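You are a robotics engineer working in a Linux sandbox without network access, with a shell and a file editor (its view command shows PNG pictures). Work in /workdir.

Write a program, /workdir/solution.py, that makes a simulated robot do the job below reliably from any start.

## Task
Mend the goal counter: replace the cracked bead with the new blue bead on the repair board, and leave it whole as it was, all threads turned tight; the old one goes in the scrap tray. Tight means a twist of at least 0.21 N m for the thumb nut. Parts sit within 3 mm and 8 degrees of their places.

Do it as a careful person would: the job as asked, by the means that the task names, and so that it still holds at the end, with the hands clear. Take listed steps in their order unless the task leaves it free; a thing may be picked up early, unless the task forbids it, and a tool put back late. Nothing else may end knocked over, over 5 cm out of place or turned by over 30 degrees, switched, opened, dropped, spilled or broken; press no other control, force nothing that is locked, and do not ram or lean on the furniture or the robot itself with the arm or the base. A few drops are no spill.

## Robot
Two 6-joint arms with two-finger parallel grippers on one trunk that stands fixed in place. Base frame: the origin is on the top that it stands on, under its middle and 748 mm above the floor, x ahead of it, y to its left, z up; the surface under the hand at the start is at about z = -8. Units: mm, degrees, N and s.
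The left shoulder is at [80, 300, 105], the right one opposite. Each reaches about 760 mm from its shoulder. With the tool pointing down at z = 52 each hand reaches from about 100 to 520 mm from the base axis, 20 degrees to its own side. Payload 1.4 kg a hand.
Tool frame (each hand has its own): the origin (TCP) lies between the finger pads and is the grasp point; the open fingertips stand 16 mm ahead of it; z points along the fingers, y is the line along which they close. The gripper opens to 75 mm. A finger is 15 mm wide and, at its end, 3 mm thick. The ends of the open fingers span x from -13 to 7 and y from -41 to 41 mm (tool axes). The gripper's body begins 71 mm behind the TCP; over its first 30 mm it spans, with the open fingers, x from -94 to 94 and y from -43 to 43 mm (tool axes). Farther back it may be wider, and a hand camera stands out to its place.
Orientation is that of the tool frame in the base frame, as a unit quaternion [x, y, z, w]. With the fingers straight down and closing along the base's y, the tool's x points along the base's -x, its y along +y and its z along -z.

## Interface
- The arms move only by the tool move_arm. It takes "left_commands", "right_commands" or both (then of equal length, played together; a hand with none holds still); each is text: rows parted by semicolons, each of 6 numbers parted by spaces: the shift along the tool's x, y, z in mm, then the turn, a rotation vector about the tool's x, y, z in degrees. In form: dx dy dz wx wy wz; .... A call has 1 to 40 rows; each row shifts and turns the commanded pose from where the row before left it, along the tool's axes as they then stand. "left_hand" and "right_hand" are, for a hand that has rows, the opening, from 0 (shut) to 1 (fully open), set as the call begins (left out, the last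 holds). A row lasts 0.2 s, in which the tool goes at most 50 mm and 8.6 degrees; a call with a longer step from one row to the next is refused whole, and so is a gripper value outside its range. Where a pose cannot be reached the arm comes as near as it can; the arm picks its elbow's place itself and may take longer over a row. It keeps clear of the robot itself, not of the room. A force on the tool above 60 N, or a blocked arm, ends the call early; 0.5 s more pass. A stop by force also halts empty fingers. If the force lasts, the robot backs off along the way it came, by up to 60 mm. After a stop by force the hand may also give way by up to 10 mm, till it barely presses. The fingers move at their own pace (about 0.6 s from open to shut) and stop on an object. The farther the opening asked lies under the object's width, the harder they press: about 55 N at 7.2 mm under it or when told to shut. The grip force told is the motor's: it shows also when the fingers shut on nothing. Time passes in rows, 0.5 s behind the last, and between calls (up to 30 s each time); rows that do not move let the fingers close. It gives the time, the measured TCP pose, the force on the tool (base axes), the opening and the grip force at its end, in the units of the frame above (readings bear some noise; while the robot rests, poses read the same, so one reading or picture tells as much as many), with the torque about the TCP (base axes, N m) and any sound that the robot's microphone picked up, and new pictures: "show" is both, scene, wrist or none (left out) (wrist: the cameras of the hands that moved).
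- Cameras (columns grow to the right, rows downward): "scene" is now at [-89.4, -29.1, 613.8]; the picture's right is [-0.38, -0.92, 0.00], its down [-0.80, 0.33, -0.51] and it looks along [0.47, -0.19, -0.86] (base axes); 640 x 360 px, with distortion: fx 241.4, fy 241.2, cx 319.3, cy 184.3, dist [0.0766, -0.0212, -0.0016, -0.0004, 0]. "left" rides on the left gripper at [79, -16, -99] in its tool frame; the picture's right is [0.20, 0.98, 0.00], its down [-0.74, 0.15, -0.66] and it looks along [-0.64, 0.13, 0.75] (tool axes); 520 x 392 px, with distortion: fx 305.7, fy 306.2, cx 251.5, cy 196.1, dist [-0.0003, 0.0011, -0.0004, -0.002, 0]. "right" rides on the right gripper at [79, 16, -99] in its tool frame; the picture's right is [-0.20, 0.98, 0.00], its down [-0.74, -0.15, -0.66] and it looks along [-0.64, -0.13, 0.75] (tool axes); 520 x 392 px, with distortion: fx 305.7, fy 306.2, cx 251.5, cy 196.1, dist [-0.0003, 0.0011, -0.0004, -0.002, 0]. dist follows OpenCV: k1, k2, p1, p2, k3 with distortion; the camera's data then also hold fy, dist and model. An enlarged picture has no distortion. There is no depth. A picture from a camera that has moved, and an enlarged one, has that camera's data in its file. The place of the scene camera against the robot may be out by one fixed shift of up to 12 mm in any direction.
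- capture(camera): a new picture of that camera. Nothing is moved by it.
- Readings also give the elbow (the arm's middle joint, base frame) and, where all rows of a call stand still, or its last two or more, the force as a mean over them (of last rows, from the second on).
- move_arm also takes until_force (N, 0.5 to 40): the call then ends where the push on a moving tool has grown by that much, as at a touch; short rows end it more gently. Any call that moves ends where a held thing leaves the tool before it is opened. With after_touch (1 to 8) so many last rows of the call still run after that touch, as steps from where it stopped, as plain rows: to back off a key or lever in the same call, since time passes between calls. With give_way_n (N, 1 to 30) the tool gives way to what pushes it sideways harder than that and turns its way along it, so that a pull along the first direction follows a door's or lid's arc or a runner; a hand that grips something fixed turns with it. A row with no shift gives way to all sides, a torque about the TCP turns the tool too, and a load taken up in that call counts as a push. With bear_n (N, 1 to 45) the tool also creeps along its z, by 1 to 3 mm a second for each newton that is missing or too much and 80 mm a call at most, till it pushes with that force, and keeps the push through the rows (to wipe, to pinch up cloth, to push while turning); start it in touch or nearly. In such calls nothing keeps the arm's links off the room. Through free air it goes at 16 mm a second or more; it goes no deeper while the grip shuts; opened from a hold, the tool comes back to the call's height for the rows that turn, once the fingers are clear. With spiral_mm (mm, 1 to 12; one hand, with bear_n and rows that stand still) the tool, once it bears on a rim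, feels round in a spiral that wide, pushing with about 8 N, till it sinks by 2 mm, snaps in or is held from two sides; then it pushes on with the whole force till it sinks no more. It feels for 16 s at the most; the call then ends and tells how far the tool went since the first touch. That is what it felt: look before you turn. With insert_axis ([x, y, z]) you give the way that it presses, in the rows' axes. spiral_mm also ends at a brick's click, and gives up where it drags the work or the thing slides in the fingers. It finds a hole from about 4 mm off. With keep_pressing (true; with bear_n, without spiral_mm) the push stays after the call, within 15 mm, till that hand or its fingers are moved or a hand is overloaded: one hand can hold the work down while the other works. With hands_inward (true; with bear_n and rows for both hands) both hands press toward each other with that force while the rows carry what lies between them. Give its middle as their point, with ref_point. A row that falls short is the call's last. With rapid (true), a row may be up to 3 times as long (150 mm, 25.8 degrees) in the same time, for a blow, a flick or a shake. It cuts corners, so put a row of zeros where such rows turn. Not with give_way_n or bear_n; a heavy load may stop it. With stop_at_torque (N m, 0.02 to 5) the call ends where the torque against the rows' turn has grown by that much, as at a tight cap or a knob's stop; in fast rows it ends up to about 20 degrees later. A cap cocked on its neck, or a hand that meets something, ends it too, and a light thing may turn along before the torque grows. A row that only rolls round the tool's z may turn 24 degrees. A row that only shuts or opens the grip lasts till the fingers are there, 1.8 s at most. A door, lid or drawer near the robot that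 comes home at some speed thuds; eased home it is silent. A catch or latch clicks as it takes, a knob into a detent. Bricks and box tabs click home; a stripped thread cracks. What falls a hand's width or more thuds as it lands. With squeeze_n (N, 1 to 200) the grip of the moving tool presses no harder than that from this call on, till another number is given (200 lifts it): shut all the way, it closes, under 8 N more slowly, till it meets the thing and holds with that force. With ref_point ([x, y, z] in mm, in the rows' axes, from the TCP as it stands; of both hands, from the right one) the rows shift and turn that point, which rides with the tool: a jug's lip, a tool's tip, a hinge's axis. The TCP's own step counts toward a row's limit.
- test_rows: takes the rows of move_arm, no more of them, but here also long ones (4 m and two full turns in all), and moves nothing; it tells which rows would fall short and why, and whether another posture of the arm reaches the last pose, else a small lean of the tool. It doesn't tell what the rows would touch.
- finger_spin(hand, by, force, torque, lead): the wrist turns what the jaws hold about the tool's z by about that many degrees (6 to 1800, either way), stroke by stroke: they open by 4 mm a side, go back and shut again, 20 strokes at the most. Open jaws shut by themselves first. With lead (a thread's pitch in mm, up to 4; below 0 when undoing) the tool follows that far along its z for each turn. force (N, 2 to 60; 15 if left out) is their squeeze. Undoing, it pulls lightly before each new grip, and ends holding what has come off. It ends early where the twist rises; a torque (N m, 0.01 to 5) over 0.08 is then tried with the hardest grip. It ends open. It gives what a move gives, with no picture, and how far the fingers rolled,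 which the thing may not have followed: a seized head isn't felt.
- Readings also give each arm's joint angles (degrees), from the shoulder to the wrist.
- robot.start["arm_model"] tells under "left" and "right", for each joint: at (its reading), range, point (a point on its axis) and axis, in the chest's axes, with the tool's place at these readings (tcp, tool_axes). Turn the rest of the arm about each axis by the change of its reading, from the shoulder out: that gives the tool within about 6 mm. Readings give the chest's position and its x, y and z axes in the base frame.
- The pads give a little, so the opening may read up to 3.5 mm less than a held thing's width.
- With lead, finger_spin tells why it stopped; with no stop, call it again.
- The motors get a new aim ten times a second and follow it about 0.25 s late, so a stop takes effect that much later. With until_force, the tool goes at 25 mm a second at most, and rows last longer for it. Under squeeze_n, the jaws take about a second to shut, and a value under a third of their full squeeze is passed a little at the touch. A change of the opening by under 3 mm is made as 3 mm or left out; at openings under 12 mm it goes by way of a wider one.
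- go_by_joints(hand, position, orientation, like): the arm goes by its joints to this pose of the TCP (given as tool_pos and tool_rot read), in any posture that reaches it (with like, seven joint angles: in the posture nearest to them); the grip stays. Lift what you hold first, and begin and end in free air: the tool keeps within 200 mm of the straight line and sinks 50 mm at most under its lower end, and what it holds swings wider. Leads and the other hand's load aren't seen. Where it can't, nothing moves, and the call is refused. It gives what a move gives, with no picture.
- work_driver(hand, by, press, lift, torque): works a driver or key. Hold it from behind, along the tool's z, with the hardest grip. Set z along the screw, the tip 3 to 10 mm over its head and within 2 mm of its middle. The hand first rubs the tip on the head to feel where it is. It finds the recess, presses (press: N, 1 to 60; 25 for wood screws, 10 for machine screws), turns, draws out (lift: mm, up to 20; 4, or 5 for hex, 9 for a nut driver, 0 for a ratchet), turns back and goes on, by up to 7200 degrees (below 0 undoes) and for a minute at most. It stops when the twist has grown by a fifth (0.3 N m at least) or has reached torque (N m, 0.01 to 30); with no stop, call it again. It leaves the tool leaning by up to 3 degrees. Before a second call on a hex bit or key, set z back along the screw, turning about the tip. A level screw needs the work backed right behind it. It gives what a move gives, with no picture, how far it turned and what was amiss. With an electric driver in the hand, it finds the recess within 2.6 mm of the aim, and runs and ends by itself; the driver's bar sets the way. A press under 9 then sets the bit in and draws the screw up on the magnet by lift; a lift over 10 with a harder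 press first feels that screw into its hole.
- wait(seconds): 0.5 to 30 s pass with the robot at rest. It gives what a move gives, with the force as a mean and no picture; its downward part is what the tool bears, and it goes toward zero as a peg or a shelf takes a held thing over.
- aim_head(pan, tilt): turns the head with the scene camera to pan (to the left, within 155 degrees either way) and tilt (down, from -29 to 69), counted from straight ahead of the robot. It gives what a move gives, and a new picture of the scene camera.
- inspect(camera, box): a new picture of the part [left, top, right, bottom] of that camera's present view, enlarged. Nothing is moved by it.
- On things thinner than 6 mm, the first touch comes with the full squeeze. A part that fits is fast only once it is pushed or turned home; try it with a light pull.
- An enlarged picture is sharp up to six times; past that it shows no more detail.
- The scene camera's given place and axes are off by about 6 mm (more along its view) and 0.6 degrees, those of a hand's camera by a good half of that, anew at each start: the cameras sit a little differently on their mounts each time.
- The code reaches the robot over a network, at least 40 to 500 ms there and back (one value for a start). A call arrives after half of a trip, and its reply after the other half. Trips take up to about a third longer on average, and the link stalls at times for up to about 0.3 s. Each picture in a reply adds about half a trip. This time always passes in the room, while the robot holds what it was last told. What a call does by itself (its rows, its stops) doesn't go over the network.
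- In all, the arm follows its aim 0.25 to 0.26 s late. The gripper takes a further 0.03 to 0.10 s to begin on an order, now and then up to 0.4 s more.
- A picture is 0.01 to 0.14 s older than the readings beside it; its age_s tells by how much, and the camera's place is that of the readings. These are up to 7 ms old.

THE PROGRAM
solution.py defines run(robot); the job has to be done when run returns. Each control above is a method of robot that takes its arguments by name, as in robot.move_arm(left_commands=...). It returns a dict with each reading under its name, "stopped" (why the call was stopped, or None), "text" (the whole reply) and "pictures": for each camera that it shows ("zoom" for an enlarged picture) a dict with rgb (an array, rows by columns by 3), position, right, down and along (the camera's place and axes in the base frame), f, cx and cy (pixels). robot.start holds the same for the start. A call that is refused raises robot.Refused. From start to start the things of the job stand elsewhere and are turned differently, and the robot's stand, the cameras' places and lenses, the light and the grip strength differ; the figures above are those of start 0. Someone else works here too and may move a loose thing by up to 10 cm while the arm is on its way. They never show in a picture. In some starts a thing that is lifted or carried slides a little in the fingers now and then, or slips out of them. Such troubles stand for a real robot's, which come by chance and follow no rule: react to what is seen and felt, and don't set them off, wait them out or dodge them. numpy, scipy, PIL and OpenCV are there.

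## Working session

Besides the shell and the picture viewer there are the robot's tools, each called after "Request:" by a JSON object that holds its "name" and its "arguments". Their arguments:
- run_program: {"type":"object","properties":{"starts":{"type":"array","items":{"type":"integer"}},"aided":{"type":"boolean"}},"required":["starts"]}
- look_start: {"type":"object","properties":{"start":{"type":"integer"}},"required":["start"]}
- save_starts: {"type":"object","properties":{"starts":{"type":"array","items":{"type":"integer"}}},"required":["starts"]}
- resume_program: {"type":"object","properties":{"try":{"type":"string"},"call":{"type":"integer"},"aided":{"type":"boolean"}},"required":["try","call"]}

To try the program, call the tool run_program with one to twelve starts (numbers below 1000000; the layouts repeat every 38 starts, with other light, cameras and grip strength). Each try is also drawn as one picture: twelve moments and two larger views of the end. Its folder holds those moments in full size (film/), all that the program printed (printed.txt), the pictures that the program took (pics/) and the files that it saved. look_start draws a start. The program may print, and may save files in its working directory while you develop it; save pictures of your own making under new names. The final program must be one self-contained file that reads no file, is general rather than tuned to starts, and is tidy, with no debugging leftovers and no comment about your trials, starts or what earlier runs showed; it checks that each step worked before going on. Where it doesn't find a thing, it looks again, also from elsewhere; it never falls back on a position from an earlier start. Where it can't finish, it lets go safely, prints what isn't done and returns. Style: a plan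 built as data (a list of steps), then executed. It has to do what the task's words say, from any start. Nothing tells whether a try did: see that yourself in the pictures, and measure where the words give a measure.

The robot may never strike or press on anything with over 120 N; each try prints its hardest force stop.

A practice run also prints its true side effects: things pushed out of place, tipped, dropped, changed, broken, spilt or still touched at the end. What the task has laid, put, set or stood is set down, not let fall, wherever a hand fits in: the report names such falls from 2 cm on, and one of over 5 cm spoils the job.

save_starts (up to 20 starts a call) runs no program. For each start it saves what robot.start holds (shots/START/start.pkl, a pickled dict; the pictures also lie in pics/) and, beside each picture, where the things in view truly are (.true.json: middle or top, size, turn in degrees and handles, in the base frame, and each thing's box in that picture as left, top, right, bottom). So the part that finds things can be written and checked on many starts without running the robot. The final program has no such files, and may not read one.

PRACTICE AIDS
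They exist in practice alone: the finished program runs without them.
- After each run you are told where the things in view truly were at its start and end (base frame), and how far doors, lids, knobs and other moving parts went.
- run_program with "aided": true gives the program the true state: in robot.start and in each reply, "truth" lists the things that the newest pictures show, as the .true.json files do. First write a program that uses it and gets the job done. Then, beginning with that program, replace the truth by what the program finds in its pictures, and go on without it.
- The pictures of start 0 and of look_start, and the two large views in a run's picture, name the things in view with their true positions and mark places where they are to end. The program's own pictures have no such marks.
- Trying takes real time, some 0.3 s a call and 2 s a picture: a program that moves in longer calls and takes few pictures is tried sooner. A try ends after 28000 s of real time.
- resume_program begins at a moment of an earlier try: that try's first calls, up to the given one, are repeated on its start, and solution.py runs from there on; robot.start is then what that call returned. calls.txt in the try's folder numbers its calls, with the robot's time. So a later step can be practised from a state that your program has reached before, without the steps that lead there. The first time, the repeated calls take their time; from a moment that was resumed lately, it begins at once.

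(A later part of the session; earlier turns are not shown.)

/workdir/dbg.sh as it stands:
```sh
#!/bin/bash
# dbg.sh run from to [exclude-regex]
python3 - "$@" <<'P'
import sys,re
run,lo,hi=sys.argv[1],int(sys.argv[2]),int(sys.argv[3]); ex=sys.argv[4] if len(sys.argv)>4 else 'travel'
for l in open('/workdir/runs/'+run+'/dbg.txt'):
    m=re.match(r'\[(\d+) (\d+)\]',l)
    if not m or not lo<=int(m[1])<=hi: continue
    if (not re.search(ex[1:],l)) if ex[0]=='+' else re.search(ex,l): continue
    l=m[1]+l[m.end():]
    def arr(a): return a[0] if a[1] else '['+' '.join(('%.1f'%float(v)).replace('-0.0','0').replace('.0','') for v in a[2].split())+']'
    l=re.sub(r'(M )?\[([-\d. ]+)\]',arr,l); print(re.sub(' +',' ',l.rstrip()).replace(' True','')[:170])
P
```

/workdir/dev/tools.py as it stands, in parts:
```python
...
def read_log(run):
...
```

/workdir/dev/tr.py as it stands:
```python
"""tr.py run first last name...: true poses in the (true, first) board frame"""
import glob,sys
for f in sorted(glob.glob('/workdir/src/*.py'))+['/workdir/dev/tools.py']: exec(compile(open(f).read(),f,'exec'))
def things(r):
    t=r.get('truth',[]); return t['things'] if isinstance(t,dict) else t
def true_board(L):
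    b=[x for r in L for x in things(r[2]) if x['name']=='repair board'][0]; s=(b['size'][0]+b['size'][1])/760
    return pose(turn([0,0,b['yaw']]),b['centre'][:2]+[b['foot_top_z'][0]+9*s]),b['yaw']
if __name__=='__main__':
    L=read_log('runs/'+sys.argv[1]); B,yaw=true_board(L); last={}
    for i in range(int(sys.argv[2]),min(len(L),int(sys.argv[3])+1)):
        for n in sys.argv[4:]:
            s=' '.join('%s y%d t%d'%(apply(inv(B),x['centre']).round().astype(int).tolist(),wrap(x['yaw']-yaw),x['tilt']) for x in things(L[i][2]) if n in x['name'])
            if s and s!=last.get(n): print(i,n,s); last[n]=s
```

Request:
{"name": "run_program", "arguments": {"starts": [0,7,18,21,23,24,25,26,27,29,30,32], "aided": true}}

```text
start 0: the program ran to its end; ended at 601 s after 325 calls; force stops 0; side effects: none; picture: runs/023_start0/film.png
truly, at the start (base frame, mm): blue bead middle [323.0, -203.0, 37.0], turned -43.0 degrees; blue bead middle [323.0, -203.0, 50.0], turned -43.0 degrees; blue bead middle [157.0, -182.0, 7.0], turned 107.0 degrees; blue bead middle [323.0, -203.0, 77.0], turned -43.0 degrees; white bead middle [323.0, -203.0, 90.0], turned -43.0 degrees; rubber bumper middle [323.0, -203.0, 101.0], turned -43.0 degrees; end bracket middle [329.0, -196.0, 131.0], turned -43.0 degrees; thumb nut middle [323.0, -203.0, 144.0], turned -43.0 degrees; cracked bead middle [323.0, -203.0, 63.0], turned -43.0 degrees; scrap top [409.0, -321.0, 5.0], turned -43.0 degrees; scrap tray middle [409.0, -321.0, 12.0], turned -43.0 degrees; counter frame middle [328.0, -197.0, 76.0], turned -43.0 degrees; repair board middle [323.0, -203.0, 6.0], turned -43.0 degrees; goal counter leaflet middle [500.0, -11.0, 125.0], turned -44.0 degrees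; linen napkin middle [720.0, -541.0, 9.0], its own corners [[724.0, -515.0, -7.0], [807.0, -569.0, -5.0], [817.0, -550.0, 13.0], [631.0, -441.0, -7.0]], 28% lying open
truly, at the end (base frame, mm): rubber bumper middle [323.0, -203.0, 26.0], turned -42.0 degrees; blue bead middle [323.0, -203.0, 37.0], turned -42.0 degrees; blue bead middle [323.0, -203.0, 50.0], turned -42.0 degrees; blue bead middle [157.0, -183.0, 7.0], turned 107.0 degrees; blue bead middle [306.0, -40.0, 7.0], turned -45.0 degrees; white bead middle [269.0, -96.0, 7.0], turned -47.0 degrees; rubber bumper middle [344.0, -83.0, 5.0], turned -54.0 degrees; end bracket middle [253.0, -267.0, 7.0], turned -107.0 degrees; thumb nut middle [316.0, -298.0, 7.0], turned -76.0 degrees; cracked bead middle [414.0, -325.0, 11.0], turned -94.0 degrees; scrap top [412.0, -321.0, 5.0], turned -43.0 degrees; counter frame middle [328.0, -198.0, 76.0], turned -42.0 degrees; scrap tray middle [412.0, -321.0, 12.0], turned -43.0 degrees; repair board middle [323.0, -203.0, 6.0], turned -43.0 degrees; goal counter leaflet middle [500.0, -11.0, 125.0], turned -44.0 degrees
Trying to put on the new bead: the arm stopped: out of reach.
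Trying to put on the new bead: the arm stopped: out of reach.
Trying to put on the new bead: the arm stopped: out of reach.
Trying to put on the new bead: the arm stopped: out of reach.
Trying to put on the new bead: the arm stopped: out of reach.
Trying to put on the new bead: the arm stopped: out of reach.
Trying to put on the new bead: the arm stopped: out of reach.
Trying to put on the new bead: the arm stopped: out of reach.
Not done: put on the new bead; put on the blue bead; put on the white bead; put on the bumper; put on the end bracket; run the thumb nut down; tighten the thumb nut; look the counter over; take the hand away.
cpu 20 calls 325

start 7: the program ran to its end; ended at 623 s after 264 calls; force stops 0; side effects: none; picture: runs/023_start7/film.png
truly, at the start (base frame, mm): blue bead middle [323.0, 118.0, 46.0], turned -87.0 degrees; blue bead middle [323.0, 118.0, 61.0], turned -87.0 degrees; blue bead middle [216.0, 304.0, 13.0], turned -132.0 degrees; blue bead middle [323.0, 118.0, 91.0], turned -87.0 degrees; white bead middle [323.0, 118.0, 106.0], turned -87.0 degrees; rubber bumper middle [323.0, 118.0, 119.0], turned -87.0 degrees; end bracket middle [333.0, 119.0, 153.0], turned -87.0 degrees; thumb nut middle [323.0, 118.0, 168.0], turned -87.0 degrees; cracked bead middle [323.0, 118.0, 76.0], turned -87.0 degrees; scrap top [219.0, 90.0, 9.0], turned 180.0 degrees; linen napkin middle [372.0, -401.0, 12.0], its own corners [[393.0, -386.0, -4.0], [415.0, -482.0, -2.0], [436.0, -475.0, 16.0], [378.0, -268.0, -4.0]], 28% lying open; counter frame middle [332.0, 119.0, 91.0], turned -87.0 degrees; repair board middle [323.0, 118.0, 11.0], turned -87.0 degrees; goal counter leaflet middle [592.0, 133.0, 128.0],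 turned -87.0 degrees; guest tray leaflet middle [621.0, -416.0, 128.0], turned -87.0 degrees; scrap tray middle [219.0, 90.0, 16.0], turned 180.0 degrees
truly, at the end (base frame, mm): rubber bumper middle [324.0, 118.0, 34.0], turned -87.0 degrees; blue bead middle [324.0, 118.0, 46.0], turned -87.0 degrees; blue bead middle [324.0, 118.0, 61.0], turned -87.0 degrees; blue bead middle [216.0, 304.0, 13.0], turned -132.0 degrees; blue bead middle [437.0, 253.0, 13.0], turned -97.0 degrees; white bead middle [427.0, 188.0, 13.0], turned -106.0 degrees; rubber bumper middle [211.0, -14.0, 10.0], turned -153.0 degrees; end bracket middle [315.0, -4.0, 13.0], turned -137.0 degrees; thumb nut middle [357.0, 261.0, 12.0], turned 68.0 degrees; cracked bead middle [225.0, 86.0, 17.0], turned -142.0 degrees; scrap top [223.0, 85.0, 9.0], turned 179.0 degrees; counter frame middle [332.0, 118.0, 91.0], turned -87.0 degrees; linen napkin middle [372.0, -401.0, 12.0], its own corners [[393.0, -386.0, -4.0], [415.0, -482.0, -2.0], [436.0, -475.0, 16.0], [378.0, -268.0, -4.0]], 28% lying open; repair board middle [323.0, 118.0, 11.0], turned -87.0 degrees; scrap tray middle [223.0, 85.0, 16.0], turned 179.0 degrees; goal counter leaflet middle [592.0, 133.0, 128.0], turned -87.0 degrees
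Trying to put on the new bead: the arm stopped: out of reach.
Trying to put on the new bead: the arm stopped: out of reach.
Trying to put on the new bead: the arm stopped: out of reach.
Trying to put on the new bead: the arm stopped: out of reach.
Trying to put on the new bead: the arm stopped: out of reach.
Trying to put on the new bead: the arm stopped: out of reach.
Trying to put on the new bead: the arm stopped: out of reach.
Trying to put on the new bead: the arm stopped: out of reach.
Not done: put on the new bead; put on the blue bead; put on the white bead; put on the bumper; put on the end bracket; run the thumb nut down; tighten the thumb nut; look the counter over; take the hand away.
cpu 18 calls 264

start 18: the program ran to its end; ended at 1172 s after 503 calls; force stops 0; side effects: none; picture: runs/023_start18/film.png
truly, at the start (base frame, mm): blue bead middle [273.0, 3.0, 37.0], turned -97.0 degrees; blue bead middle [273.0, 3.0, 51.0], turned -97.0 degrees; blue bead middle [307.0, 83.0, 7.0], turned -27.0 degrees; blue bead middle [273.0, 3.0, 79.0], turned -97.0 degrees; white bead middle [273.0, 3.0, 92.0], turned -97.0 degrees; rubber bumper middle [273.0, 3.0, 104.0], turned -97.0 degrees; end bracket middle [282.0, 2.0, 135.0], turned -97.0 degrees; thumb nut middle [273.0, 3.0, 148.0], turned -97.0 degrees; cracked bead middle [273.0, 3.0, 65.0], turned -97.0 degrees; scrap top [147.0, 30.0, 4.0], turned 58.0 degrees; guest tray leaflet middle [478.0, -574.0, 124.0], turned -97.0 degrees; linen napkin middle [235.0, -517.0, 8.0], its own corners [[258.0, -506.0, -8.0], [263.0, -604.0, -6.0], [285.0, -601.0, 12.0], [263.0, -387.0, -8.0]], 28% lying open; goal counter leaflet middle [548.0, -13.0, 124.0], turned -96.0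 degrees; counter frame middle [281.0, 2.0, 78.0], turned -97.0 degrees; repair board middle [273.0, 3.0, 6.0], turned -97.0 degrees; blue shorts middle [270.0, 602.0, 17.0], its own corners (two of the hem, then the upper outer ends) [[198.0, 639.0, -7.0], [374.0, 627.0, -7.0], [259.0, 599.0, 12.0], [253.0, 630.0, 19.0]], the middle of its top edge [204.0, 650.0, 16.0], 21% lying open
truly, at the end (base frame, mm): rubber bumper middle [273.0, 3.0, 26.0], turned -97.0 degrees; blue bead middle [273.0, 3.0, 37.0], turned -97.0 degrees; blue bead middle [273.0, 3.0, 51.0], turned -97.0 degrees; blue bead middle [273.0, 3.0, 65.0], turned 5.0 degrees; blue bead middle [273.0, 3.0, 79.0], turned -99.0 degrees; white bead middle [274.0, 3.0, 92.0], turned -138.0 degrees; rubber bumper middle [274.0, 3.0, 104.0], turned -95.0 degrees; end bracket middle [282.0, 2.0, 135.0], turned -99.0 degrees; thumb nut middle [273.0, 3.0, 148.0], turned 55.0 degrees; cracked bead middle [149.0, 27.0, 11.0], turned -160.0 degrees; scrap top [147.0, 30.0, 4.0], turned 58.0 degrees; linen napkin middle [235.0, -517.0, 8.0], its own corners [[258.0, -506.0, -8.0], [263.0, -604.0, -6.0], [285.0, -601.0, 12.0], [263.0, -387.0, -8.0]], 28% lying open; guest tray leaflet middle [478.0, -574.0, 124.0], turned -97.0 degrees; counter frame middle [281.0, 2.0, 78.0], turned -98.0 degrees; blue shorts middle [270.0, 602.0, 17.0], its own corners (two of the hem, then the upper outer ends) [[198.0, 639.0, -7.0], [374.0, 627.0, -7.0], [259.0, 599.0, 12.0], [253.0, 630.0, 19.0]], the middle of its top edge [204.0, 650.0, 16.0], 21% lying open; goal counter leaflet middle [548.0, -13.0, 124.0], turned -96.0 degrees
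Trying to put on the white bead: the white bead is not where it was.
The counter is mended.
cpu 31 calls 503

start 21: the program ran to its end; ended at 682 s after 382 calls; force stops 0; side effects: none; picture: runs/023_start21/film.png
truly, at the start (base frame, mm): blue bead middle [330.0, 288.0, 36.0], turned -91.0 degrees; blue bead middle [331.0, 288.0, 49.0], turned -91.0 degrees; blue bead middle [332.0, 288.0, 75.0], turned -91.0 degrees; white bead middle [333.0, 288.0, 88.0], turned -91.0 degrees; rubber bumper middle [334.0, 288.0, 98.0], turned -91.0 degrees; end bracket middle [344.0, 288.0, 128.0], turned -91.0 degrees; thumb nut middle [336.0, 288.0, 141.0], turned -91.0 degrees; cracked bead middle [332.0, 288.0, 62.0], turned -91.0 degrees; scrap top [236.0, 264.0, 2.0], turned -88.0 degrees; counter frame middle [340.0, 288.0, 74.0], turned -91.0 degrees; linen napkin middle [341.0, -234.0, 7.0], its own corners [[363.0, -220.0, -9.0], [378.0, -317.0, -7.0], [399.0, -312.0, 11.0], [356.0, -101.0, -9.0]], 28% lying open; repair board middle [329.0, 288.0, 4.0], turned -91.0 degrees; guest tray leaflet middle [588.0, -266.0, 123.0], turned -91.0 degrees; goal counter leaflet middle [600.0, 317.0, 123.0], turned -92.0 degrees; scrap tray middle [236.0, 264.0, 9.0], turned -88.0 degrees
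truly, at the end (base frame, mm): rubber bumper middle [329.0, 288.0, 23.0], turned -90.0 degrees; blue bead middle [329.0, 288.0, 34.0], turned -90.0 degrees; blue bead middle [329.0, 287.0, 47.0], turned -90.0 degrees; blue bead middle [214.0, 431.0, 5.0], turned 99.0 degrees; blue bead middle [360.0, 409.0, 5.0], turned -69.0 degrees; white bead middle [432.0, 182.0, 5.0], turned -106.0 degrees; rubber bumper middle [269.0, 159.0, 3.0], turned -124.0 degrees; end bracket middle [316.0, 111.0, 5.0], turned -126.0 degrees; thumb nut middle [358.0, 194.0, 5.0], turned 115.0 degrees; cracked bead middle [239.0, 260.0, 9.0], turned -153.0 degrees; scrap top [236.0, 264.0, 2.0], turned -88.0 degrees; counter frame middle [336.0, 288.0, 72.0], turned -90.0 degrees; linen napkin middle [341.0, -234.0, 7.0], its own corners [[363.0, -220.0, -9.0], [378.0, -317.0, -7.0], [399.0, -312.0, 11.0], [356.0, -101.0, -9.0]], 28% lying open; repair board middle [329.0, 288.0, 4.0], turned -91.0 degrees; scrap tray middle [236.0, 264.0, 9.0], turned -88.0 degrees; guest tray leaflet middle [588.0, -266.0, 123.0], turned -91.0 degrees
Trying to loosen the thumb nut: the counter has shifted in its nest.
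Trying to put on the new bead: the arm stopped: out of reach.
Trying to put on the new bead: the arm stopped: out of reach.
Trying to put on the new bead: the arm stopped: out of reach.
Trying to put on the new bead: the arm stopped: out of reach.
Trying to put on the new bead: the arm stopped: out of reach.
Trying to put on the new bead: the arm stopped: out of reach.
Trying to put on the new bead: the arm stopped: out of reach.
Trying to put on the new bead: the arm stopped: out of reach.
Not done: put on the new bead; put on the blue bead; put on the white bead; put on the bumper; put on the end bracket; run the thumb nut down; tighten the thumb nut; look the counter over; take the hand away.
cpu 25 calls 382

start 23: the program ran to its end; ended at 1119 s after 467 calls; force stops 0; side effects: none; picture: runs/023_start23/film.png
truly, at the start (base frame, mm): blue bead middle [317.0, 58.0, 47.0], turned -95.0 degrees; blue bead middle [317.0, 58.0, 61.0], turned -95.0 degrees; blue bead middle [343.0, -21.0, 16.0], turned -169.0 degrees; blue bead middle [317.0, 58.0, 90.0], turned -95.0 degrees; white bead middle [317.0, 58.0, 104.0], turned -95.0 degrees; rubber bumper middle [317.0, 58.0, 116.0], turned -95.0 degrees; end bracket middle [327.0, 57.0, 148.0], turned -95.0 degrees; thumb nut middle [317.0, 58.0, 162.0], turned -95.0 degrees; cracked bead middle [317.0, 58.0, 76.0], turned -95.0 degrees; scrap top [207.0, 62.0, 13.0], turned -19.0 degrees; linen napkin middle [293.0, -464.0, 16.0], its own corners [[316.0, -451.0, 0.0], [324.0, -550.0, 3.0], [345.0, -546.0, 21.0], [317.0, -332.0, 0.0]], 28% lying open; counter frame middle [325.0, 57.0, 89.0], turned -95.0 degrees; guest tray leaflet middle [537.0, -514.0, 132.0], turned -95.0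 degrees; repair board middle [317.0, 58.0, 14.0], turned -95.0 degrees; scrap tray middle [207.0, 62.0, 19.0], turned -19.0 degrees; goal counter leaflet middle [586.0, 34.0, 132.0], turned -95.0 degrees
truly, at the end (base frame, mm): rubber bumper middle [318.0, 58.0, 36.0], turned -96.0 degrees; blue bead middle [318.0, 58.0, 47.0], turned -96.0 degrees; blue bead middle [318.0, 58.0, 61.0], turned -96.0 degrees; blue bead middle [317.0, 57.0, 76.0], turned -175.0 degrees; blue bead middle [317.0, 57.0, 90.0], turned -98.0 degrees; white bead middle [317.0, 57.0, 104.0], turned -101.0 degrees; rubber bumper middle [317.0, 57.0, 116.0], turned -100.0 degrees; end bracket middle [328.0, 57.0, 148.0], turned -95.0 degrees; thumb nut middle [317.0, 58.0, 162.0], turned 81.0 degrees; cracked bead middle [212.0, 60.0, 20.0], turned -151.0 degrees; scrap top [207.0, 62.0, 13.0], turned -19.0 degrees; linen napkin middle [293.0, -464.0, 16.0], its own corners [[316.0, -451.0, 0.0], [324.0, -550.0, 3.0], [345.0, -546.0, 21.0], [317.0, -332.0, 0.0]], 28% lying open; counter frame middle [326.0, 57.0, 89.0], turned -96.0 degrees; guest tray leaflet middle [537.0, -514.0, 132.0], turned -95.0 degrees; repair board middle [317.0, 58.0, 14.0], turned -95.0 degrees; scrap tray middle [207.0, 62.0, 19.0], turned -19.0 degrees
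Trying to tighten the thumb nut: it slipped out of the fingers.
The counter is mended.
cpu 28 calls 467

start 24: the program ran to its end; ended at 309 s after 108 calls; force stops 0; side effects: none; picture: runs/023_start24/film.png
truly, at the start (base frame, mm): blue bead middle [351.0, 144.0, 41.0], turned -97.0 degrees; blue bead middle [351.0, 144.0, 54.0], turned -97.0 degrees; blue bead middle [394.0, 228.0, 12.0], turned -1.0 degrees; blue bead middle [351.0, 144.0, 80.0], turned -97.0 degrees; white bead middle [351.0, 144.0, 93.0], turned -97.0 degrees; rubber bumper middle [351.0, 144.0, 103.0], turned -97.0 degrees; end bracket middle [360.0, 143.0, 133.0], turned -97.0 degrees; thumb nut middle [351.0, 144.0, 146.0], turned -97.0 degrees; cracked bead middle [351.0, 144.0, 67.0], turned -97.0 degrees; scrap top [306.0, 9.0, 9.0], turned -97.0 degrees; linen napkin middle [309.0, -376.0, 14.0], its own corners [[332.0, -364.0, -2.0], [337.0, -463.0, 0.0], [358.0, -460.0, 18.0], [338.0, -245.0, -2.0]], 28% lying open; counter frame middle [358.0, 144.0, 79.0], turned -97.0 degrees; repair board middle [351.0, 144.0, 11.0], turned -97.0 degrees; guest tray leaflet middle [551.0, -434.0, 130.0], turned -97.0 degrees; goal counter leaflet middle [615.0, 85.0, 130.0], turned -98.0 degrees; scrap tray middle [306.0, 9.0, 16.0], turned -97.0 degrees
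truly, at the end (base frame, mm): rubber bumper middle [350.0, 144.0, 30.0], turned -97.0 degrees; blue bead middle [350.0, 144.0, 41.0], turned -97.0 degrees; blue bead middle [350.0, 144.0, 54.0], turned -97.0 degrees; blue bead middle [394.0, 228.0, 12.0], turned -1.0 degrees; blue bead middle [350.0, 144.0, 80.0], turned -97.0 degrees; white bead middle [350.0, 144.0, 93.0], turned -97.0 degrees; rubber bumper middle [350.0, 144.0, 103.0], turned -98.0 degrees; end bracket middle [359.0, 143.0, 133.0], turned -97.0 degrees; thumb nut middle [253.0, 107.0, 12.0], turned 87.0 degrees; cracked bead middle [350.0, 145.0, 67.0], turned -97.0 degrees; scrap top [306.0, 9.0, 9.0], turned -97.0 degrees; linen napkin middle [309.0, -376.0, 14.0], its own corners [[332.0, -364.0, -2.0], [337.0, -463.0, 0.0], [358.0, -460.0, 18.0], [338.0, -245.0, -2.0]], 28% lying open; counter frame middle [358.0, 144.0, 79.0], turned -97.0 degrees; repair board middle [351.0, 144.0, 11.0], turned -97.0 degrees; guest tray leaflet middle [551.0, -434.0, 130.0], turned -97.0 degrees; scrap tray middle [306.0, 9.0, 16.0], turned -97.0 degrees
Trying to take off the thumb nut: the arm can't get there.
Trying to take off the thumb nut: the arm can't get there.
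Trying to take off the thumb nut: the arm can't get there.
Trying to take off the thumb nut: the arm can't get there.
Trying to take off the thumb nut: the arm can't get there.
Trying to take off the thumb nut: the arm can't get there.
Trying to take off the thumb nut: the arm can't get there.
Trying to take off the thumb nut: the arm can't get there.
While letting go: the arm can't get there.
Not done: take off the thumb nut; take off the end bracket; take off the bumper; take off the white bead; take off the blue bead; put the cracked bead in the scrap tray; put on the new bead; put on the blue bead; put on the white bead; put on the bumper; put on the end bracket; run the thumb nut down; tighten the thumb nut; look the counter over; take the hand away.
cpu 11 calls 108

start 25: the program ran to its end; ended at 648 s after 355 calls; force stops 0; side effects: none; picture: runs/023_start25/film.png
truly, at the start (base frame, mm): blue bead middle [319.0, 255.0, 41.0], turned -92.0 degrees; blue bead middle [319.0, 255.0, 54.0], turned -92.0 degrees; blue bead middle [319.0, 255.0, 80.0], turned -93.0 degrees; white bead middle [319.0, 255.0, 94.0], turned -93.0 degrees; rubber bumper middle [319.0, 255.0, 105.0], turned -92.0 degrees; end bracket middle [329.0, 255.0, 134.0], turned -93.0 degrees; thumb nut middle [319.0, 255.0, 147.0], turned -93.0 degrees; cracked bead middle [319.0, 255.0, 67.0], turned -92.0 degrees; scrap top [283.0, 116.0, 9.0], turned -93.0 degrees; counter frame middle [327.0, 255.0, 80.0], turned -93.0 degrees; linen napkin middle [311.0, -266.0, 14.0], its own corners [[333.0, -253.0, -3.0], [345.0, -351.0, 0.0], [366.0, -347.0, 18.0], [331.0, -134.0, -3.0]], 28% lying open; repair board middle [319.0, 255.0, 11.0], turned -93.0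 degrees; guest tray leaflet middle [557.0, -309.0, 130.0], turned -93.0 degrees; goal counter leaflet middle [589.0, 259.0, 130.0], turned -91.0 degrees; scrap tray middle [283.0, 116.0, 16.0], turned -93.0 degrees
truly, at the end (base frame, mm): rubber bumper middle [319.0, 255.0, 30.0], turned -92.0 degrees; blue bead middle [319.0, 255.0, 41.0], turned -92.0 degrees; blue bead middle [319.0, 255.0, 54.0], turned -92.0 degrees; blue bead middle [319.0, 256.0, 67.0], turned -38.0 degrees; blue bead middle [319.0, 255.0, 80.0], turned -110.0 degrees; white bead middle [319.0, 255.0, 94.0], turned -92.0 degrees; rubber bumper middle [319.0, 255.0, 105.0], turned -92.0 degrees; end bracket middle [422.0, 202.0, 12.0], turned -111.0 degrees; thumb nut middle [354.0, 368.0, 12.0], turned 151.0 degrees; cracked bead middle [289.0, 114.0, 16.0], turned -128.0 degrees; scrap top [283.0, 116.0, 9.0], turned -93.0 degrees; counter frame middle [327.0, 255.0, 80.0], turned -93.0 degrees; linen napkin middle [311.0, -266.0, 14.0], its own corners [[333.0, -253.0, -3.0], [345.0, -351.0, 0.0], [366.0, -347.0, 18.0], [331.0, -134.0, -3.0]], 28% lying open; repair board middle [319.0, 255.0, 11.0], turned -93.0 degrees; guest tray leaflet middle [557.0, -309.0, 130.0], turned -93.0 degrees; scrap tray middle [283.0, 116.0, 16.0], turned -93.0 degrees
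Trying to put on the end bracket: the end bracket is not where it was.
Trying to put on the end bracket: the hand can't get at the end bracket.
Trying to put on the end bracket: the hand can't get at the end bracket.
Trying to put on the end bracket: the hand can't get at the end bracket.
Trying to put on the end bracket: the hand can't get at the end bracket.
Trying to put on the end bracket: the hand can't get at the end bracket.
Trying to put on the end bracket: the hand can't get at the end bracket.
Trying to put on the end bracket: the hand can't get at the end bracket.
Not done: put on the end bracket; run the thumb nut down; tighten the thumb nut; look the counter over; take the hand away.
cpu 20 calls 355

start 26: the program ran to its end; ended at 1066 s after 590 calls; force stops 0; side effects: none; picture: runs/023_start26/film.png
truly, at the start (base frame, mm): blue bead middle [327.0, -193.0, 43.0], turned -46.0 degrees; blue bead middle [327.0, -193.0, 56.0], turned -46.0 degrees; blue bead middle [186.0, -125.0, 14.0], turned 87.0 degrees; blue bead middle [327.0, -193.0, 83.0], turned -46.0 degrees; white bead middle [327.0, -193.0, 96.0], turned -46.0 degrees; rubber bumper middle [327.0, -193.0, 107.0], turned -46.0 degrees; end bracket middle [333.0, -187.0, 138.0], turned -46.0 degrees; thumb nut middle [327.0, -193.0, 151.0], turned -46.0 degrees; cracked bead middle [327.0, -193.0, 70.0], turned -46.0 degrees; scrap top [405.0, -316.0, 11.0], turned -46.0 degrees; scrap tray middle [405.0, -316.0, 17.0], turned -46.0 degrees; counter frame middle [332.0, -188.0, 82.0], turned -46.0 degrees; repair board middle [327.0, -193.0, 12.0], turned -46.0 degrees; goal counter leaflet middle [500.0, 8.0, 131.0], turned -48.0 degrees; linen napkin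 middle [702.0, -555.0, 15.0], its own corners [[708.0, -530.0, -1.0], [787.0, -589.0, 1.0], [798.0, -570.0, 19.0], [619.0, -450.0, -1.0]], 28% lying open
truly, at the end (base frame, mm): rubber bumper middle [327.0, -192.0, 32.0], turned -47.0 degrees; blue bead middle [327.0, -192.0, 43.0], turned -47.0 degrees; blue bead middle [327.0, -193.0, 56.0], turned -47.0 degrees; blue bead middle [327.0, -192.0, 70.0], turned 127.0 degrees; blue bead middle [327.0, -192.0, 83.0], turned -47.0 degrees; white bead middle [327.0, -193.0, 96.0], turned -46.0 degrees; rubber bumper middle [327.0, -193.0, 107.0], turned -47.0 degrees; end bracket middle [333.0, -186.0, 138.0], turned -46.0 degrees; thumb nut middle [327.0, -193.0, 151.0], turned 5.0 degrees; cracked bead middle [408.0, -314.0, 17.0], turned -44.0 degrees; scrap top [405.0, -316.0, 11.0], turned -46.0 degrees; counter frame middle [332.0, -187.0, 82.0], turned -47.0 degrees; scrap tray middle [405.0, -316.0, 17.0], turned -46.0 degrees; repair board middle [327.0, -193.0, 12.0], turned -46.0 degrees; goal counter leaflet middle [500.0, 8.0, 131.0], turned -48.0 degrees
The counter is mended.
cpu 31 calls 590

start 27: the program ran to its end; ended at 1206 s after 683 calls; force stops 0; side effects: none; picture: runs/023_start27/film.png
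truly, at the start (base frame, mm): blue bead middle [279.0, 413.0, 35.0], turned -90.0 degrees; blue bead middle [279.0, 413.0, 48.0], turned -90.0 degrees; blue bead middle [261.0, 546.0, 7.0], turned -180.0 degrees; blue bead middle [279.0, 413.0, 74.0], turned -90.0 degrees; white bead middle [279.0, 413.0, 87.0], turned -90.0 degrees; rubber bumper middle [279.0, 413.0, 98.0], turned -90.0 degrees; end bracket middle [288.0, 413.0, 128.0], turned -90.0 degrees; thumb nut middle [279.0, 413.0, 140.0], turned -90.0 degrees; cracked bead middle [279.0, 413.0, 61.0], turned -90.0 degrees; scrap tray middle [176.0, 439.0, 11.0], turned -145.0 degrees; guest tray leaflet middle [547.0, -137.0, 124.0], turned -90.0 degrees; linen napkin middle [300.0, -108.0, 8.0], its own corners [[321.0, -94.0, -8.0], [338.0, -191.0, -5.0], [359.0, -186.0, 13.0], [312.0, 25.0, -8.0]], 28% lying open; counter frame middle [287.0, 413.0, 74.0], turned -90.0 degrees; repair board middle [279.0, 413.0, 5.0], turned -90.0 degrees; goal counter leaflet middle [550.0, 482.0, 124.0], turned -90.0 degrees; blue shorts middle [210.0, 1009.0, 18.0], its own corners (two of the hem, then the upper outer ends) [[133.0, 1036.0, -7.0], [310.0, 1044.0, -7.0], [199.0, 1004.0, 13.0], [189.0, 1034.0, 20.0]], the middle of its top edge [138.0, 1049.0, 16.0], 21% lying open
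truly, at the end (base frame, mm): rubber bumper middle [280.0, 413.0, 25.0], turned -91.0 degrees; blue bead middle [280.0, 413.0, 35.0], turned -91.0 degrees; blue bead middle [280.0, 413.0, 48.0], turned -91.0 degrees; blue bead middle [280.0, 413.0, 61.0], turned 127.0 degrees; blue bead middle [280.0, 414.0, 74.0], turned -92.0 degrees; white bead middle [280.0, 413.0, 87.0], turned -92.0 degrees; rubber bumper middle [280.0, 413.0, 98.0], turned -103.0 degrees; end bracket middle [288.0, 413.0, 128.0], turned -89.0 degrees; thumb nut middle [279.0, 413.0, 140.0], turned 132.0 degrees; cracked bead middle [175.0, 441.0, 10.0], turned 12.0 degrees; scrap top [177.0, 440.0, 4.0], turned -145.0 degrees; counter frame middle [287.0, 413.0, 74.0], turned -91.0 degrees; repair board middle [279.0, 413.0, 5.0], turned -90.0 degrees; linen napkin middle [300.0, -108.0, 8.0], its own corners [[321.0, -94.0, -8.0], [338.0, -191.0, -5.0], [359.0, -186.0, 13.0], [312.0, 25.0, -8.0]], 28% lying open; guest tray leaflet middle [547.0, -137.0, 124.0], turned -90.0 degrees; scrap tray middle [177.0, 440.0, 11.0], turned -145.0 degrees
The counter is mended.
cpu 42 calls 683

start 29: the program ran to its end; ended at 1028 s after 545 calls; force stops 0; side effects: none; picture: runs/023_start29/film.png
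truly, at the start (base frame, mm): blue bead middle [326.0, 399.0, 43.0], turned -91.0 degrees; blue bead middle [326.0, 399.0, 57.0], turned -91.0 degrees; blue bead middle [336.0, 553.0, 13.0], turned -41.0 degrees; blue bead middle [326.0, 399.0, 86.0], turned -91.0 degrees; white bead middle [326.0, 399.0, 100.0], turned -91.0 degrees; rubber bumper middle [326.0, 399.0, 111.0], turned -91.0 degrees; end bracket middle [336.0, 398.0, 143.0], turned -91.0 degrees; thumb nut middle [326.0, 399.0, 157.0], turned -91.0 degrees; cracked bead middle [326.0, 399.0, 71.0], turned -91.0 degrees; scrap top [293.0, 249.0, 9.0], turned -91.0 degrees; linen napkin middle [335.0, -123.0, 13.0], its own corners [[357.0, -109.0, -3.0], [371.0, -207.0, -1.0], [392.0, -202.0, 17.0], [351.0, 10.0, -3.0]], 28% lying open; guest tray leaflet middle [582.0, -158.0, 129.0], turned -91.0 degrees; counter frame middle [334.0, 398.0, 85.0], turned -91.0 degrees; repair board middle [326.0, 399.0, 11.0], turned -91.0 degrees; blue shorts middle [270.0, 995.0, 22.0], its own corners (two of the hem, then the upper outer ends) [[194.0, 1025.0, -2.0], [371.0, 1029.0, -2.0], [259.0, 991.0, 17.0], [250.0, 1021.0, 24.0]], the middle of its top edge [199.0, 1037.0, 21.0], 21% lying open; scrap tray middle [293.0, 249.0, 16.0], turned -91.0 degrees
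truly, at the end (base frame, mm): rubber bumper middle [326.0, 399.0, 32.0], turned -92.0 degrees; blue bead middle [326.0, 399.0, 43.0], turned -92.0 degrees; blue bead middle [326.0, 399.0, 57.0], turned -92.0 degrees; blue bead middle [326.0, 398.0, 71.0], turned -166.0 degrees; blue bead middle [326.0, 398.0, 86.0], turned -77.0 degrees; white bead middle [326.0, 399.0, 100.0], turned -92.0 degrees; rubber bumper middle [326.0, 398.0, 111.0], turned -93.0 degrees; end bracket middle [335.0, 398.0, 143.0], turned -90.0 degrees; thumb nut middle [326.0, 399.0, 157.0], turned 104.0 degrees; cracked bead middle [297.0, 249.0, 16.0], turned -76.0 degrees; scrap top [293.0, 249.0, 9.0], turned -91.0 degrees; counter frame middle [334.0, 398.0, 85.0], turned -92.0 degrees; scrap tray middle [293.0, 249.0, 16.0], turned -91.0 degrees; repair board middle [326.0, 399.0, 11.0], turned -91.0 degrees; linen napkin middle [335.0, -123.0, 13.0], its own corners [[357.0, -109.0, -3.0], [371.0, -207.0, -1.0], [392.0, -202.0, 17.0], [351.0, 10.0, -3.0]], 28% lying open; guest tray leaflet middle [582.0, -158.0, 129.0], turned -91.0 degrees
The counter is mended.
cpu 36 calls 545

start 30: the program ran to its end; ended at 1098 s after 549 calls; force stops 0; side effects: none; picture: runs/023_start30/film.png
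truly, at the start (base frame, mm): blue bead middle [308.0, 196.0, 40.0], turned -89.0 degrees; blue bead middle [308.0, 196.0, 54.0], turned -89.0 degrees; blue bead middle [320.0, 329.0, 10.0], turned 102.0 degrees; blue bead middle [308.0, 196.0, 81.0], turned -89.0 degrees; white bead middle [308.0, 196.0, 95.0], turned -89.0 degrees; rubber bumper middle [308.0, 196.0, 106.0], turned -89.0 degrees; end bracket middle [317.0, 196.0, 137.0], turned -89.0 degrees; thumb nut middle [308.0, 196.0, 150.0], turned -89.0 degrees; cracked bead middle [308.0, 196.0, 67.0], turned -89.0 degrees; scrap top [281.0, 49.0, 7.0], turned -89.0 degrees; linen napkin middle [338.0, -325.0, 11.0], its own corners [[359.0, -310.0, -5.0], [378.0, -407.0, -3.0], [398.0, -402.0, 15.0], [348.0, -192.0, -5.0]], 28% lying open; counter frame middle [316.0, 196.0, 80.0], turned -89.0 degrees; repair board middle [308.0, 196.0, 9.0], turned -89.0 degrees; guest tray leaflet middle [586.0, -349.0, 127.0], turned -89.0 degrees; goal counter leaflet middle [574.0, 168.0, 127.0], turned -87.0 degrees; scrap tray middle [281.0, 49.0, 13.0], turned -89.0 degrees
truly, at the end (base frame, mm): rubber bumper middle [308.0, 196.0, 29.0], turned -90.0 degrees; blue bead middle [308.0, 196.0, 40.0], turned -90.0 degrees; blue bead middle [308.0, 196.0, 54.0], turned -90.0 degrees; blue bead middle [308.0, 196.0, 67.0], turned 96.0 degrees; blue bead middle [308.0, 196.0, 81.0], turned -89.0 degrees; white bead middle [308.0, 196.0, 95.0], turned -90.0 degrees; rubber bumper middle [308.0, 196.0, 106.0], turned -83.0 degrees; end bracket middle [318.0, 196.0, 137.0], turned -89.0 degrees; thumb nut middle [308.0, 196.0, 150.0], turned -95.0 degrees; cracked bead middle [284.0, 45.0, 14.0], turned -137.0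 degrees; scrap top [281.0, 49.0, 7.0], turned -89.0 degrees; linen napkin middle [338.0, -325.0, 11.0], its own corners [[359.0, -310.0, -5.0], [378.0, -407.0, -3.0], [398.0, -402.0, 15.0], [348.0, -192.0, -5.0]], 28% lying open; counter frame middle [316.0, 196.0, 80.0], turned -90.0 degrees; repair board middle [308.0, 196.0, 9.0], turned -89.0 degrees; guest tray leaflet middle [586.0, -349.0, 127.0], turned -89.0 degrees; goal counter leaflet middle [574.0, 168.0, 127.0], turned -87.0 degrees
Trying to put on the new bead: it slipped out of the fingers.
The counter is mended.
cpu 27 calls 549

start 32: the program ran to its end; ended at 972 s after 435 calls; force stops 0; side effects: none; picture: runs/023_start32/film.png
truly, at the start (base frame, mm): blue bead middle [362.0, 272.0, 36.0], turned -93.0 degrees; blue bead middle [362.0, 272.0, 50.0], turned -93.0 degrees; blue bead middle [249.0, 455.0, 6.0], turned 11.0 degrees; blue bead middle [362.0, 272.0, 78.0], turned -93.0 degrees; white bead middle [362.0, 272.0, 92.0], turned -93.0 degrees; rubber bumper middle [362.0, 272.0, 103.0], turned -93.0 degrees; end bracket middle [371.0, 271.0, 134.0], turned -93.0 degrees; thumb nut middle [362.0, 272.0, 147.0], turned -93.0 degrees; cracked bead middle [362.0, 272.0, 64.0], turned -93.0 degrees; scrap top [327.0, 125.0, 3.0], turned -92.0 degrees; linen napkin middle [362.0, -250.0, 7.0], its own corners [[384.0, -237.0, -9.0], [397.0, -335.0, -7.0], [418.0, -330.0, 11.0], [380.0, -118.0, -9.0]], 28% lying open; guest tray leaflet middle [608.0, -289.0, 123.0], turned -92.0 degrees; counter frame middle [370.0, 271.0, 77.0], turned -93.0 degrees; repair board middle [362.0, 272.0, 5.0], turned -92.0 degrees; blue shorts middle [316.0, 869.0, 16.0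], its own corners (two of the hem, then the upper outer ends) [[241.0, 900.0, -8.0], [417.0, 901.0, -8.0], [305.0, 865.0, 11.0], [297.0, 895.0, 18.0]], the middle of its top edge [246.0, 912.0, 15.0], 21% lying open; scrap tray middle [327.0, 125.0, 10.0], turned -92.0 degrees
truly, at the end (base frame, mm): rubber bumper middle [363.0, 272.0, 25.0], turned -93.0 degrees; blue bead middle [363.0, 272.0, 36.0], turned -93.0 degrees; blue bead middle [363.0, 271.0, 50.0], turned -93.0 degrees; blue bead middle [363.0, 272.0, 64.0], turned -30.0 degrees; blue bead middle [363.0, 272.0, 78.0], turned -95.0 degrees; white bead middle [363.0, 272.0, 91.0], turned -94.0 degrees; rubber bumper middle [363.0, 272.0, 103.0], turned -93.0 degrees; end bracket middle [373.0, 270.0, 134.0], turned -93.0 degrees; thumb nut middle [363.0, 272.0, 147.0], turned 6.0 degrees; cracked bead middle [334.0, 126.0, 10.0], turned -98.0 degrees; scrap top [327.0, 125.0, 3.0], turned -92.0 degrees; counter frame middle [371.0, 271.0, 77.0], turned -93.0 degrees; linen napkin middle [362.0, -250.0, 7.0], its own corners [[384.0, -237.0, -9.0], [397.0, -335.0, -7.0], [418.0, -330.0, 11.0], [380.0, -118.0, -9.0]], 28% lying open; repair board middle [363.0, 271.0, 5.0], turned -92.0 degrees; scrap tray middle [327.0, 125.0, 10.0], turned -92.0 degrees; guest tray leaflet middle [608.0, -289.0, 123.0], turned -92.0 degrees
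The counter is mended.
cpu 22 calls 435
```

```bash
cd /workdir; for k in 0 7 21; do echo == $k; grep '##.*approached' runs/023_start$k/dbg.txt | head -2 | cut -c1-200;  grep -B7 -m1 '##.*approached' runs/023_start$k/dbg.txt | head -7| cut -c1-140; done; python3 - <<'E'
import sys; sys.path.insert(0,'/workdir/dev')
from tr import *
for k in (0,21):
    L=read_log('runs/023_start%d'%k)
    i=[i for i,x in enumerate(L) if 'approached' in x[2].get('text','')][0]
    for j in range(i-6,i+1): print(j,L[j][0],L[j][2]['text'][:230] if L[j][0]=='test_rows' else (L[j][2].get('left_joint angles'),L[j][2].get('right_joint angles')))
E
```

```text
== 0
[279 559]   ## right hand out of reach, approached as far as the arm can: row 2 (row 2: the arm would meet the robot's body; short by 4.0 mm and 0.0 degrees)
[285 564]   ## right hand out of reach, approached as far as the arm can: row 1 (row 1: the arm would meet the robot's body; short by 3.0 mm and 0.0 degrees)
[272 553]   travel [-141.80 -102.20   47.50] y38 t40 miss [ 1.95  2.07  2.86] w 36.90
[273 553]   locate True q0.23/775 d [-0.08 -0.68 -0.18] s0.957 [-140.00 -100.80   50.20] y39 t40
[273 553]   lying new bead q0.43/124 [-137.99 -101.04    0.08    0.01    0.03   -0.00] d [-1.58 -3.03  0.24]
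[277 558]   trim True n1 [ 2.64 -0.48  0.51]
[277 558]   travel [-142.40 -106.30   47.80] y49 t40 miss [ 2.54 -0.42  0.49] w 36.90
[278 558]   locate True q0.25/812 d [-0.71  1.12 -0.60] s0.957 [-140.60 -105.60   47.70] y49 t40
[278 558]   lying new bead q0.41/124 [-137.71 -100.18    0.06    0.02    0.03   -0.00] d [ 0.28  0.86 -0.01]
== 7
[211 556]   ## left hand out of reach, approached as far as the arm can: row 4 (row 4: the arm would meet the robot's body; short by 8.0 mm and 0.0 degrees)
[218 564]   ## left hand out of reach, approached as far as the arm can: row 3 (row 3: the arm would meet the robot's body; short by 4.0 mm and 0.0 degrees)
[206 548]   locate True q0.34/552 d [-0.40  0.04 -0.07] s1.083 [  19.10 -105.30   51.60] y35 t42
[206 548]   lying cracked bead q0.42/124 [  26.34 -100.27    4.82    0.05   -0.03  -54.63] d [ 0.18  0.09 -0.39]
[206 548] == thread_on new bead
[206 548] == pick_up new bead
[209 554]   travel [-196.60 -101.00   47.60] y39 t40 miss [-1.99  0.97 -0.27] w 40.00
[210 554]   locate True q0.28/412 d [ 0.93 -1.01  0.24] s1.083 [-197.60 -101.00   47.60] y39 t39
[210 554]   lying new bead q0.37/124 [-189.79  -98.10   -0.28   -0.01   -0.01    0.00] d [ 1.43 -1.39 -0.21]
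== 21
[336 628]   ## left hand out of reach, approached as far as the arm can: row 3 (row 3: the arm would meet the robot's body; short by 8.0 mm and 0.0 degrees)
[342 634]   ## left hand out of reach, approached as far as the arm can: row 3 (row 3: the arm would meet the robot's body; short by 8.0 mm and 0.0 degrees)
[326 614]   not clear [ 204.20  430.00   49.30] y0 t40
[330 621]   travel [-137.50 -124.20   47.50] y81 t40 miss [ 2.06  2.67 -1.56] w 36.40
[331 621]   locate True q0.38/703 d [ 0.24 -1.43 -0.37] s0.936 [-135.20 -122.90   45.50] y80 t40
[331 621]   lying new bead q0.47/125 [-142.17 -117.39   -0.18    0.02   -0.02    0.00] d [-5.81  0.02  0.05]
[334 625]   travel [-141.90 -124.20   47.50] y92 t40 miss [ 0.54  2.76  1.01] w 36.40
[335 625]   locate True q0.37/703 d [-0.06 -0.41 -0.24] s0.936 [-141.40 -121.90   48.30] y92 t41
[335 625]   lying new bead q0.51/125 [-142.11 -117.18   -0.25    0.05    0.01    0.00] d [ 0.06  0.21 -0.07]
273 capture (None, None)
274 test_rows right hand would fall short: row 6, 7, 8 (row 6: the arm would meet the robot's body; short by 5.0 mm and 1.0 degrees; another posture of the arm reaches the last pose)
275 test_rows every row is in reach
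276 move_arm ([0.4, -17.9, 0.0, 85.9, 73.0, 89.3, 0.0], [70.7, -43.8, 0.0, 152.2, 56.1, 125.8, 60.1])
277 move_arm ([0.4, -17.9, 0.0, 85.9, 73.0, 89.3, 0.0], [71.0, -43.5, 0.0, 152.2, 57.2, 125.6, 60.5])
278 capture (None, None)
279 move_arm ([0.4, -17.9, 0.0, 85.9, 73.0, 89.3, 0.0], [71.0, -43.2, 0.0, 152.2, 57.0, 125.6, 60.6])
330 move_arm ([-61.8, -27.9, 0.0, 146.2, 46.8, 52.9, -67.2], [0.2, -17.8, 0.0, 85.4, 72.8, 89.1, -0.2])
331 capture (None, None)
332 test_rows left hand would fall short: row 6, 7, 8 (row 6: the arm would meet the robot's body; short by 4.0 mm and 2.0 degrees; another posture of the arm reaches the last pose)
333 test_rows every row is in reach
334 move_arm ([-60.6, -34.0, 0.0, 149.4, 40.2, 56.3, -52.3], [0.2, -17.8, 0.0, 85.4, 72.8, 89.1, -0.2])
335 capture (None, None)
336 move_arm ([-61.0, -32.9, 0.0, 150.7, 38.7, 56.5, -52.4], [0.2, -17.8, 0.0, 85.4, 72.8, 89.1, -0.2])
```

```bash
cd /workdir && ./dbg.sh 023_start24 85 108 xxx | cut -c1-150 | head -24; grep -B8 -A4 -m1 "can't get at" runs/023_start25/dbg.txt | cut -c1-150; grep -B6 -A22 -m1 "left the tool" runs/023_start23/dbg.txt | cut -c1-130
```

```text
86 stroke 9->134 got 134.4 w 26.50 f 52.10 M [-0.01 -0.08 -0.06] off [1.7 -0.5 0.1] rise 5.43
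88 stroke 9->134 got 134.2 w 26.90 f 52.10 M [-0.05 -0.02 -0.04] off [1.1 0.2 0] rise 5.75
90 stroke 9->134 got 134.4 w 26.90 f 52.00 M [-0.01 0.03 -0.05] off [0.9 -0.2 0.4] rise 6.08
92 stroke 9->134 got 134.4 w 26.50 f 52.30 M [ 0.00 0.00 0.01] off [2.5 -0.2 -0.1] rise 6.40
93 glide [5.4 -3.2 169.3] y134 t30 miss [0.4 -1.4 -1] F [-0.7 0.6 -2.4] w 26.50
94 held thumb nut q0.46/70 d [0.9 0.1 -0.9 0.3 0.2 0] at [0.9 -1.2 147.6 -1 1 44.2]
94 frame lift -0.07 of 9.02 q0.49/379
94 !! glide the arm can't get there
94 == regroup
94 !! glide the arm can't get there
94 == regroup
94 !! glide the arm can't get there
94 == regroup
94 !! glide the arm can't get there
94 == regroup
94 !! glide the arm can't get there
94 == regroup
94 !! glide the arm can't get there
94 == regroup
94 !! glide the arm can't get there
94 == regroup
94 !! glide the arm can't get there
94 == give_up
94 == regroup
[351 639] == pick_up end bracket
[352 642]   travel [ 101.40   81.70   49.80] y69 t32 miss [-1.72 -0.68 -1.40] w 49.70
[353 642]   locate False q0.56/46 d [ 0.27 -0.11  0.03] s0.945 [ 100.00   80.90   48.40] y70 t32
[353 642]   spot end bracket True [363.62 173.71  -8.04   0.03  -0.01 135.29]
[353 642] !! see_lying the end bracket is not where it was
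[353 642] == regroup
[353 642] == thread_on end bracket
[353 642] == pick_up end bracket
[353 642] !! pick_up the hand can't get at the end bracket
[353 642] == regroup
[353 642] == thread_on end bracket
[353 642] == pick_up end bracket
[353 642] !! pick_up the hand can't get at the end bracket
[413 1039]   on rod thumb nut True q0.39/102 rise -1.06 -> 0.42 [ 0.09 -0.26  0.06  0.12]
[414 1046]   glide [ -4.20   0.30 166.50] y-4 t30 miss [-0.60 -4.46 -1.54] F [ 1.30 -1.30  1.40] w 42.90
[423 1064]   trim False n8 [-4.59 -8.01 -0.07]
[424 1066]   grip 200 w 23.90 f 52.50
[427 1068]   twist 0.001 yaw 87.1 w 21.70 f 51.90 F [-1.40 -1.70  5.90] M [ 0.11 -0.08 -0.03]
[430 1071]   twist 0.060 yaw 81.2 w 0.00 f 28.40 F [-2.20 -1.30  2.20] M [-0.03 -0.03  0.01]
[431 1072]   ## stopped in row 1 (left hand): the held thing left the tool; the commanded pose is now the measured one
[432 1073]   anchor [ 0.24 -0.37  0.00  0.00  0.00  0.00]
[432 1073] !! tighten it slipped out of the fingers
[432 1073] == regroup
[434 1077]   glide [ -5.90 -19.80 197.30] y81 t26 miss [ 1.81  6.15 -2.91] F [-0.60  1.90 -1.80] w 42.60
[434 1077] == tighten thumb nut
[436 1081]   trim True n1 [-0.73  2.24  1.41]
[436 1081]   travel [ -0.60  -4.20 196.50] y82 t30 miss [-0.65  2.16  1.37] w 42.60
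[437 1081]   locate True q0.38/192 d [ 0.19 -0.31 -1.00] s1.021 [ -1.10  -2.30 196.90] y83 t30
[437 1081]   on rod thumb nut True q0.38/97 rise 0.42 -> 0.18 [ 0.07  0.10 -0.19  0.03]
[438 1084]   glide [ -0.60  -4.20 166.30] y82 t30 miss [ 0.97  1.06  1.43] F [ 1.00 -1.30  0.80] w 42.60
[441 1090]   trim True n2 [-0.38 -0.04  0.06]
[442 1091]   grip 200 w 29.30 f 52.10
[445 1094]   twist 0.134 yaw 87.6 w 29.30 f 52.10 F [-0.20 -1.70  4.70] M [ 0.08 -0.12  0.13]
[448 1097]   twist 0.210 yaw 82.1 w 29.30 f 51.60 F [-0.40 -3.00  4.40] M [ 0.10 -0.11  0.17]
[451 1100]   twist 0.285 yaw 76.7 w 29.30 f 52.00 F [-0.10 -2.80  4.10] M [ 0.12 -0.03  0.26]
[454 1103]   twist 0.412 yaw 71.0 w 29.30 f 51.70 F [-0.90 -2.10  4.50] M [ 0.13 -0.08  0.37]
[457 1106]   twist 0.502 yaw 65.6 w 29.30 f 51.40 F [-0.30 -3.20  3.10] M [ 0.08 -0.09  0.49]
[459 1110]   glide [ -5.40  -5.80 189.30] y65 t29 miss [-0.11  1.73 -3.86] F [-1.80 -0.10 -2.00] w 42.20
[459 1110] == check_counter
[462 1112]   travel [-53.80 -65.80 140.00] y51 t12 miss [ 0.02 -0.57  1.75] w 74.90
[463 1112]   locate True q0.37/874 d [-0.18  0.29  0.23] s1.021 [-54.00 -66.10 142.00] y51 t12
[463 1112]   on rod blue bead True q0.53/67 rise -0.03 -> 0.14 [ 0.06 -0.03  0.01  0.02]
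```

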